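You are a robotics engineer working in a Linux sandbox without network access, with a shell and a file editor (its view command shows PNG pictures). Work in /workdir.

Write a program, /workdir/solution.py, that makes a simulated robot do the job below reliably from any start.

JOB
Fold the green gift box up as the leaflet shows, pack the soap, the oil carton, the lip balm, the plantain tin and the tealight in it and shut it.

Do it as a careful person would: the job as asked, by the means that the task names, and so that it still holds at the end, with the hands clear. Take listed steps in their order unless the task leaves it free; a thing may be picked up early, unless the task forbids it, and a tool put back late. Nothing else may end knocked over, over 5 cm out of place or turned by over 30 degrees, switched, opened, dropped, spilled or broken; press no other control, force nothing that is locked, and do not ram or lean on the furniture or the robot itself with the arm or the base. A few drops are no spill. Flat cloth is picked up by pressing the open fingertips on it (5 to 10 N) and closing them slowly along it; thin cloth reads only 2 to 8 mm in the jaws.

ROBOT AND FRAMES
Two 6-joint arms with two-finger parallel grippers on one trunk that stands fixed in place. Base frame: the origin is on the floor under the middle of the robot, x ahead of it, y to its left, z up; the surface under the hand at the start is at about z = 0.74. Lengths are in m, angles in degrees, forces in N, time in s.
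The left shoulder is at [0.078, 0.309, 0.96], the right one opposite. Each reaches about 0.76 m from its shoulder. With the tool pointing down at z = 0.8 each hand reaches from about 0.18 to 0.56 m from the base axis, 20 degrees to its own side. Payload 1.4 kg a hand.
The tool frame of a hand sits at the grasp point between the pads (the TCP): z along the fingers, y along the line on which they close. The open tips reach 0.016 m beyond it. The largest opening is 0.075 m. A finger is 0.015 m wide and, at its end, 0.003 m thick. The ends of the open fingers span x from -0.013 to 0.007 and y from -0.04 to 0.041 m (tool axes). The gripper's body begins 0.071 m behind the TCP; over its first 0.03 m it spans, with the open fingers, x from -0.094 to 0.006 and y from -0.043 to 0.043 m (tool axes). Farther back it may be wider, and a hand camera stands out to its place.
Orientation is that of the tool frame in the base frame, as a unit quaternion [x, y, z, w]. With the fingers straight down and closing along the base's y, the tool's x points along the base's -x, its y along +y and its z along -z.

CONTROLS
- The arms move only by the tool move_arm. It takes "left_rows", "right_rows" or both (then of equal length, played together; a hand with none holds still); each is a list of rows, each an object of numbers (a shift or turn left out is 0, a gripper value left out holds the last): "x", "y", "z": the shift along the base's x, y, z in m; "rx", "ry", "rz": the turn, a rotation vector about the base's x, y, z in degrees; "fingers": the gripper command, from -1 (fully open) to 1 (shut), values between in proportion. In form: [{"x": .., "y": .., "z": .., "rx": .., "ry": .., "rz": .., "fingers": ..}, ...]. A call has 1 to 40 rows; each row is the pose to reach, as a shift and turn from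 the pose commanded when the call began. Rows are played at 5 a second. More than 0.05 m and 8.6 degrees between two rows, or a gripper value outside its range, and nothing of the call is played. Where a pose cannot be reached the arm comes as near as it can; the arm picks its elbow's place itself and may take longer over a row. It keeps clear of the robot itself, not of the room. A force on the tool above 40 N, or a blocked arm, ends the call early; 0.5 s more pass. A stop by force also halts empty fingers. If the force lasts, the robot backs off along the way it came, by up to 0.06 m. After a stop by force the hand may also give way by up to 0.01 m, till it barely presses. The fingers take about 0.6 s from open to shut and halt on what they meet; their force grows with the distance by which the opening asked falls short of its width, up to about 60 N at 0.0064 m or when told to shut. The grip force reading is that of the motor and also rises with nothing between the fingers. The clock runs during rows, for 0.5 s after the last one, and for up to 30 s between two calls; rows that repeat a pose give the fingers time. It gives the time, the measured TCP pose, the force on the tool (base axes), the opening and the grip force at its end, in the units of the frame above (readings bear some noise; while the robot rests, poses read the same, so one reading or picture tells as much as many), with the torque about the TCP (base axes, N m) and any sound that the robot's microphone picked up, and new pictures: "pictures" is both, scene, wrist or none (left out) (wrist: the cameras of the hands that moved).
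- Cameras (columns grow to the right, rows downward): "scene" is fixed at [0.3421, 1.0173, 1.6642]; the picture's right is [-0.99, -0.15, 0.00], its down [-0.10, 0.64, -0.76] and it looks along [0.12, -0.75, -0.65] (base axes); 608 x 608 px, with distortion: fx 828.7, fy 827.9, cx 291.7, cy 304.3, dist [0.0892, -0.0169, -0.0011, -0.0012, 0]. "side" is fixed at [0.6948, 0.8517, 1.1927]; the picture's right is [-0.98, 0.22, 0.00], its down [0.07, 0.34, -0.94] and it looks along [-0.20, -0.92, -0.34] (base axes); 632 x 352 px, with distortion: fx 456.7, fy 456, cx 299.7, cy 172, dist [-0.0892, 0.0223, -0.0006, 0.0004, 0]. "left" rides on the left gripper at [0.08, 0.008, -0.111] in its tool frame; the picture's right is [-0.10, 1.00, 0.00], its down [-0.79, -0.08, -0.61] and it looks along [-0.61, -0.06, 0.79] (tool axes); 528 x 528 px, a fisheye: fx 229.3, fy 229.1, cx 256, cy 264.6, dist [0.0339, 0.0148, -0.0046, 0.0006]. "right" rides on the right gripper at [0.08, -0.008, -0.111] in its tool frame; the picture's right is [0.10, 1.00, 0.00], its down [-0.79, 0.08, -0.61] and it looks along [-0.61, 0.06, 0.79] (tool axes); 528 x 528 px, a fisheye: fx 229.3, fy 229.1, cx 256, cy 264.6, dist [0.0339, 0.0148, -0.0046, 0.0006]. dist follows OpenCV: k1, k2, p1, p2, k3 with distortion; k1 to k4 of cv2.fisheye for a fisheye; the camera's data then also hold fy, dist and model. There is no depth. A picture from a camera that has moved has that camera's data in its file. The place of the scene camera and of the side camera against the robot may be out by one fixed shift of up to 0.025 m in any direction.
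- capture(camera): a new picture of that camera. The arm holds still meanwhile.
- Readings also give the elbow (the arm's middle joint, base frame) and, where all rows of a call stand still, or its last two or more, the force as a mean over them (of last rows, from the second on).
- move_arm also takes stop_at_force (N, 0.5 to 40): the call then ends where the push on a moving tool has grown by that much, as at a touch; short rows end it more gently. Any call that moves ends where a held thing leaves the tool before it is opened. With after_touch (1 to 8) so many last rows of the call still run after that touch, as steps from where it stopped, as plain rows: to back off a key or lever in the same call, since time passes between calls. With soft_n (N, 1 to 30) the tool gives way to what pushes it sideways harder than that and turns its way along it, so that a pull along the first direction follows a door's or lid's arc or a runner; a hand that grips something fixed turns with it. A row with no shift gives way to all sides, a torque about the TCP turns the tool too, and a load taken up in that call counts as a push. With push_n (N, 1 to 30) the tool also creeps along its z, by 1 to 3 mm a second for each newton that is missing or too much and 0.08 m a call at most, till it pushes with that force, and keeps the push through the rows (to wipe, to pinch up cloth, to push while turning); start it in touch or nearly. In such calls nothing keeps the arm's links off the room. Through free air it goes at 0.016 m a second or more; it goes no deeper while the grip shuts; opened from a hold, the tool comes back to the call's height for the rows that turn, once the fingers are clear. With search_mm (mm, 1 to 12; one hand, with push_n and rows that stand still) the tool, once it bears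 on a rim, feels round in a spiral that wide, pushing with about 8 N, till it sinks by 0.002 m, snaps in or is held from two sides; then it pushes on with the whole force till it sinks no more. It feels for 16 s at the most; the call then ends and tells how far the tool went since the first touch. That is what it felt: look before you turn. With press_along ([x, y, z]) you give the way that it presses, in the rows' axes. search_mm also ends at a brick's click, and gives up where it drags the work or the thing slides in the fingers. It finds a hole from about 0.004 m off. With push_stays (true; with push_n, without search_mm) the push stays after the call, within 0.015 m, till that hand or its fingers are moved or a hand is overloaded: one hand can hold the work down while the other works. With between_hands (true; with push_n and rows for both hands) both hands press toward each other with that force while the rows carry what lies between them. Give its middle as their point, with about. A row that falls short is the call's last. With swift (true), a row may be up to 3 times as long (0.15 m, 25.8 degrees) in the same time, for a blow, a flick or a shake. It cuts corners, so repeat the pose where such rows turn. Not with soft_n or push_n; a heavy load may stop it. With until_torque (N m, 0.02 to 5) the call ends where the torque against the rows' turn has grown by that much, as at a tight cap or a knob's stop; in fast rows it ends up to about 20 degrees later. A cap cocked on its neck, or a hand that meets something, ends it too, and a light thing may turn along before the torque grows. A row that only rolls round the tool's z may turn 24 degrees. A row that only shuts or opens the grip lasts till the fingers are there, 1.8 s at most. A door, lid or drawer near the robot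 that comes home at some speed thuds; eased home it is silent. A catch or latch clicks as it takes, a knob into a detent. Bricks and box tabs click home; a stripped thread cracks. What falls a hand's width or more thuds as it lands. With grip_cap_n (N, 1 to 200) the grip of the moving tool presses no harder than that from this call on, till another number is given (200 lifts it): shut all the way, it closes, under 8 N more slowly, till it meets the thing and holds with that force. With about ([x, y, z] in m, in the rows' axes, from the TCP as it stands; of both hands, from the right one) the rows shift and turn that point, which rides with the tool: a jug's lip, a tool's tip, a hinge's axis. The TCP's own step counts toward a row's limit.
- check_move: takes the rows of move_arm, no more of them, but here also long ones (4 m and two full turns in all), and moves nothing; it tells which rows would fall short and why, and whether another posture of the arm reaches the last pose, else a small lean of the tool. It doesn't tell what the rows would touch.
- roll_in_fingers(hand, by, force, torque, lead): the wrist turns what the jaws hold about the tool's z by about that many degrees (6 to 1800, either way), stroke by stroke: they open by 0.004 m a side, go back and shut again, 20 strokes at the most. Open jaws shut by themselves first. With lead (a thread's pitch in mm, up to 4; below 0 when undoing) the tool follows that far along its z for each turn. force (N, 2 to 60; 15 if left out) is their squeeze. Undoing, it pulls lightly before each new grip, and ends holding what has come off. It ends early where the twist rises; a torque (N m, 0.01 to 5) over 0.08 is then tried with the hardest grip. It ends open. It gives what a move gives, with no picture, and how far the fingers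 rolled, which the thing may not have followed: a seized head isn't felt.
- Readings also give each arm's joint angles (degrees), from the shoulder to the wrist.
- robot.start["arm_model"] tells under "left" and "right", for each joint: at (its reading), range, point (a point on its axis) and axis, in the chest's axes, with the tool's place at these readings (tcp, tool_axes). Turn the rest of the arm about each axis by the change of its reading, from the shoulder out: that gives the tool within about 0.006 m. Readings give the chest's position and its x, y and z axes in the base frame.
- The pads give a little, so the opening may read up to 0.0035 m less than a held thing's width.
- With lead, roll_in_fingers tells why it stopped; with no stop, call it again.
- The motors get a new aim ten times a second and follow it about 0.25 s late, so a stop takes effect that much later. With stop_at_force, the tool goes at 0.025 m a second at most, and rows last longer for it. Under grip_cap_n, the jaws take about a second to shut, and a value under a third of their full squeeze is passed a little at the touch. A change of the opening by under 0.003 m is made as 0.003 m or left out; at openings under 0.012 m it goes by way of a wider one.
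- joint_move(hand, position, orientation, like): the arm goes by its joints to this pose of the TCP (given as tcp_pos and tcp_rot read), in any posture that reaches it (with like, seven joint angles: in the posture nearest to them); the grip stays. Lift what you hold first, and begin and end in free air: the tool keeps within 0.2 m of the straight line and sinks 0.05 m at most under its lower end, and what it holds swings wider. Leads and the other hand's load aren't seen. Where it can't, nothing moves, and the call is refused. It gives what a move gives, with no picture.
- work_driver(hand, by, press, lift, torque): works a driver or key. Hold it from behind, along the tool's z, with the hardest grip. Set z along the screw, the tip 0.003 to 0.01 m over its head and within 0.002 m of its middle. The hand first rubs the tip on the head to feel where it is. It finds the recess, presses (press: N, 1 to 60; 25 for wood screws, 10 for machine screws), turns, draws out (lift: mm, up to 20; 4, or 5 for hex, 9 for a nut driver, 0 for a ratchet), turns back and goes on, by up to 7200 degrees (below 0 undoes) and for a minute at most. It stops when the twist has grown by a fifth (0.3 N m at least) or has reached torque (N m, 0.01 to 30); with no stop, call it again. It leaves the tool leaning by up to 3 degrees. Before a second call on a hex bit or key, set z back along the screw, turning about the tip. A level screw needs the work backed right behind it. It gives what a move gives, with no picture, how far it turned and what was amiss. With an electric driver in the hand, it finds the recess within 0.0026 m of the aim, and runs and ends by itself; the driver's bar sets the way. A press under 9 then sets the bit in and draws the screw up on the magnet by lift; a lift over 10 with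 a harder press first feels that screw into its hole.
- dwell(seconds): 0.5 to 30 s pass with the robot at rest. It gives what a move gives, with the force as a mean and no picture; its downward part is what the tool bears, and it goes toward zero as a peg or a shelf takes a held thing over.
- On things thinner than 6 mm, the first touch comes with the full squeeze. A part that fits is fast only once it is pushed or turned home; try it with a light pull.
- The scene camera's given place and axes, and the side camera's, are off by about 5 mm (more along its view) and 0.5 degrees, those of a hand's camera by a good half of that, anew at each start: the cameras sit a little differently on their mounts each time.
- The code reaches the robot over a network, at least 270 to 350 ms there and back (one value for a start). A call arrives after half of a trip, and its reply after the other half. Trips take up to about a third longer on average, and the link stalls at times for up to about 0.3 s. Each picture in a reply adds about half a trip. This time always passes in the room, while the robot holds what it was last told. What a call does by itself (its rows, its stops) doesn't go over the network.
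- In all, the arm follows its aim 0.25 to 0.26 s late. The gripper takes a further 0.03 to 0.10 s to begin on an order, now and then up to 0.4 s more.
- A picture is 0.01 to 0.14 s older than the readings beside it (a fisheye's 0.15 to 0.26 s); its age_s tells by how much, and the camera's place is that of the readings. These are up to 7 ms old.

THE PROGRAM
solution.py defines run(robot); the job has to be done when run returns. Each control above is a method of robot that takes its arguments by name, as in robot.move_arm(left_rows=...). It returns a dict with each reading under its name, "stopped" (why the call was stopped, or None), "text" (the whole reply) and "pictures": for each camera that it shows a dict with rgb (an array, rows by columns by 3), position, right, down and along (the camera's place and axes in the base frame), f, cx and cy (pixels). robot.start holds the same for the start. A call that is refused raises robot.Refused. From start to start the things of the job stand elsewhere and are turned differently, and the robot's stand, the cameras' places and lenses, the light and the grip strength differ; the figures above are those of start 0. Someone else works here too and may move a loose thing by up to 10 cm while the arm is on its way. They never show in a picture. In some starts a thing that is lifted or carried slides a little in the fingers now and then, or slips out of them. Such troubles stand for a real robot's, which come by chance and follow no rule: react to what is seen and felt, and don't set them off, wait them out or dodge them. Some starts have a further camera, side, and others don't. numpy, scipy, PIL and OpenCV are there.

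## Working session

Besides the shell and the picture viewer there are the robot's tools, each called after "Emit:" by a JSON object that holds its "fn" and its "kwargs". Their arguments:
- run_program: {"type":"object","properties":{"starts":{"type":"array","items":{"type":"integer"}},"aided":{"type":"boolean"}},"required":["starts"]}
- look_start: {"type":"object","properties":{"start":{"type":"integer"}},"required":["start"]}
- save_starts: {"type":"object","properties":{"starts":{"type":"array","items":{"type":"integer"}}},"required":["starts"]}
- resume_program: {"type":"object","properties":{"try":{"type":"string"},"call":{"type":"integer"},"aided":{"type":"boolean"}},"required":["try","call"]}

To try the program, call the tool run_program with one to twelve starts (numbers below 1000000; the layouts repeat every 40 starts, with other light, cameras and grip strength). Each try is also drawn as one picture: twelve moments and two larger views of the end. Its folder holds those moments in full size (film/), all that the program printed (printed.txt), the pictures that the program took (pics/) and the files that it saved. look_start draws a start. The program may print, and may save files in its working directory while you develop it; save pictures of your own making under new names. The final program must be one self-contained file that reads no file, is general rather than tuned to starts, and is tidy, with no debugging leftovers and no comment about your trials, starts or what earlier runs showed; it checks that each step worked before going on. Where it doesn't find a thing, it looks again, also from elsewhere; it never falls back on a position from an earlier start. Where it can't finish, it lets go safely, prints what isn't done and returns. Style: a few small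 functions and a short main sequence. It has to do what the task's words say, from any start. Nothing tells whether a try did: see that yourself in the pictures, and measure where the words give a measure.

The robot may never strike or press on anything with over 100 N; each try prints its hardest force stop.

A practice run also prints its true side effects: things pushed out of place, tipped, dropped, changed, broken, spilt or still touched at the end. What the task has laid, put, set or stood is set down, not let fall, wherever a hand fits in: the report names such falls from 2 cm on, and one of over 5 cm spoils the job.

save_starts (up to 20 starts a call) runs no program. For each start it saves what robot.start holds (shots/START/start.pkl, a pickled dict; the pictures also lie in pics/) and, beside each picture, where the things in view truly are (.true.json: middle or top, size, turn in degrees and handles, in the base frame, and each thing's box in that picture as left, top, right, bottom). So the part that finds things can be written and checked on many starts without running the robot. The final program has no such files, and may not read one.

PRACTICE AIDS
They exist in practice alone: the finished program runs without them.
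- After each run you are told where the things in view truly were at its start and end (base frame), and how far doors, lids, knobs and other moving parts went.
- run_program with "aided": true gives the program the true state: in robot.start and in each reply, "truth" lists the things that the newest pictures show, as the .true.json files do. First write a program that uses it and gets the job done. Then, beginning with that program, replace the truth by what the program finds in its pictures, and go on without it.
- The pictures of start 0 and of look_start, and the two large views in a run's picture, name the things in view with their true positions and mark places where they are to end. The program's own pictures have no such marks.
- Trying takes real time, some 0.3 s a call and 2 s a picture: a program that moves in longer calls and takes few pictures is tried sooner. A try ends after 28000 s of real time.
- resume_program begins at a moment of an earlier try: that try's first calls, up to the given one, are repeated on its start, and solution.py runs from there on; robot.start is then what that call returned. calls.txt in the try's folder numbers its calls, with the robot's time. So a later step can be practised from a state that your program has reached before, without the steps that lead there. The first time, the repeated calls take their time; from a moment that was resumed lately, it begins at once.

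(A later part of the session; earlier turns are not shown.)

View /tmp/a.png

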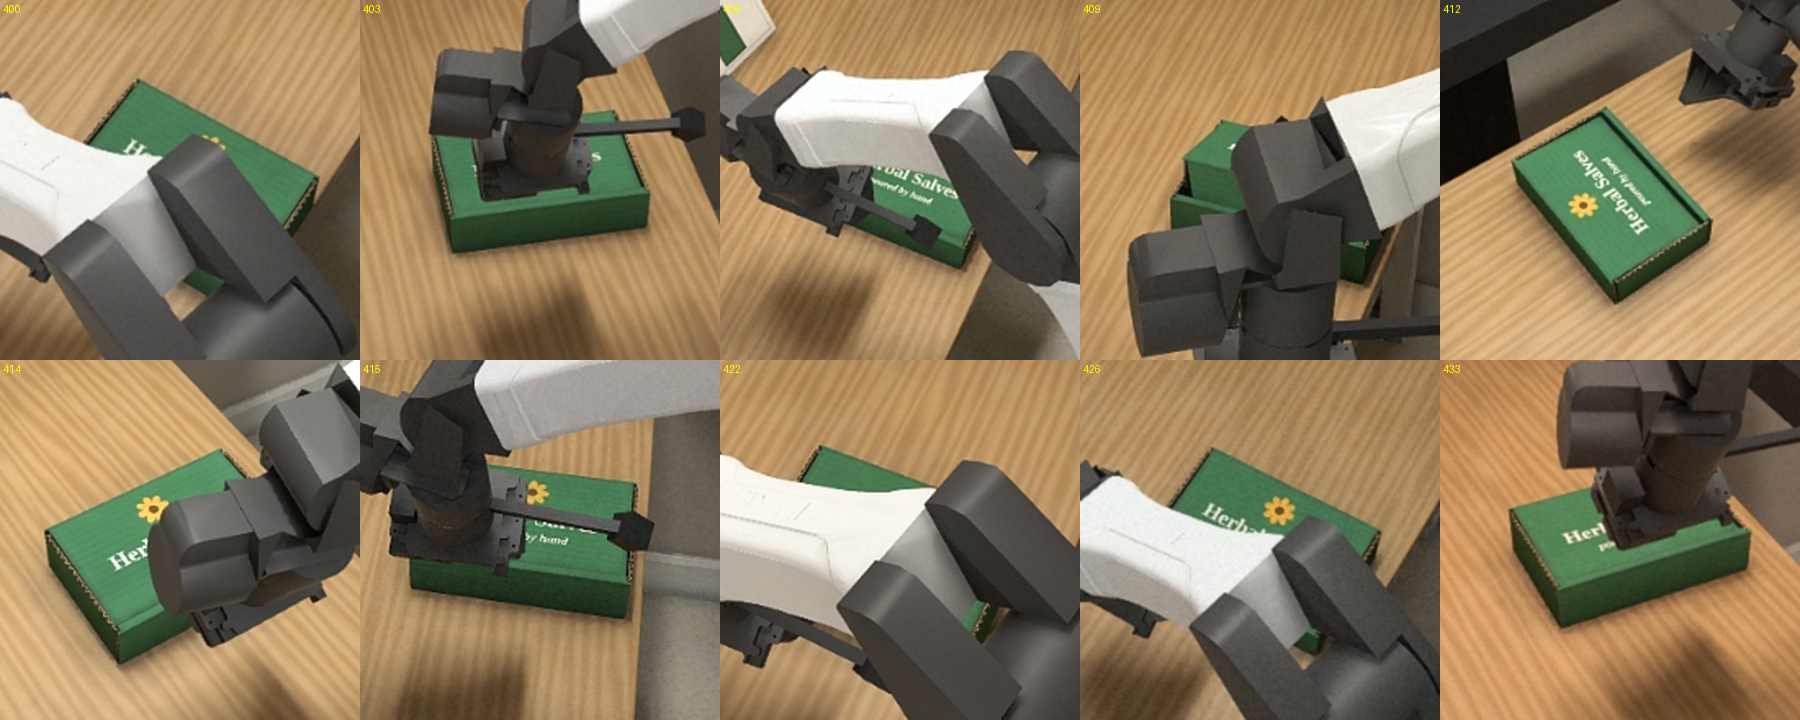

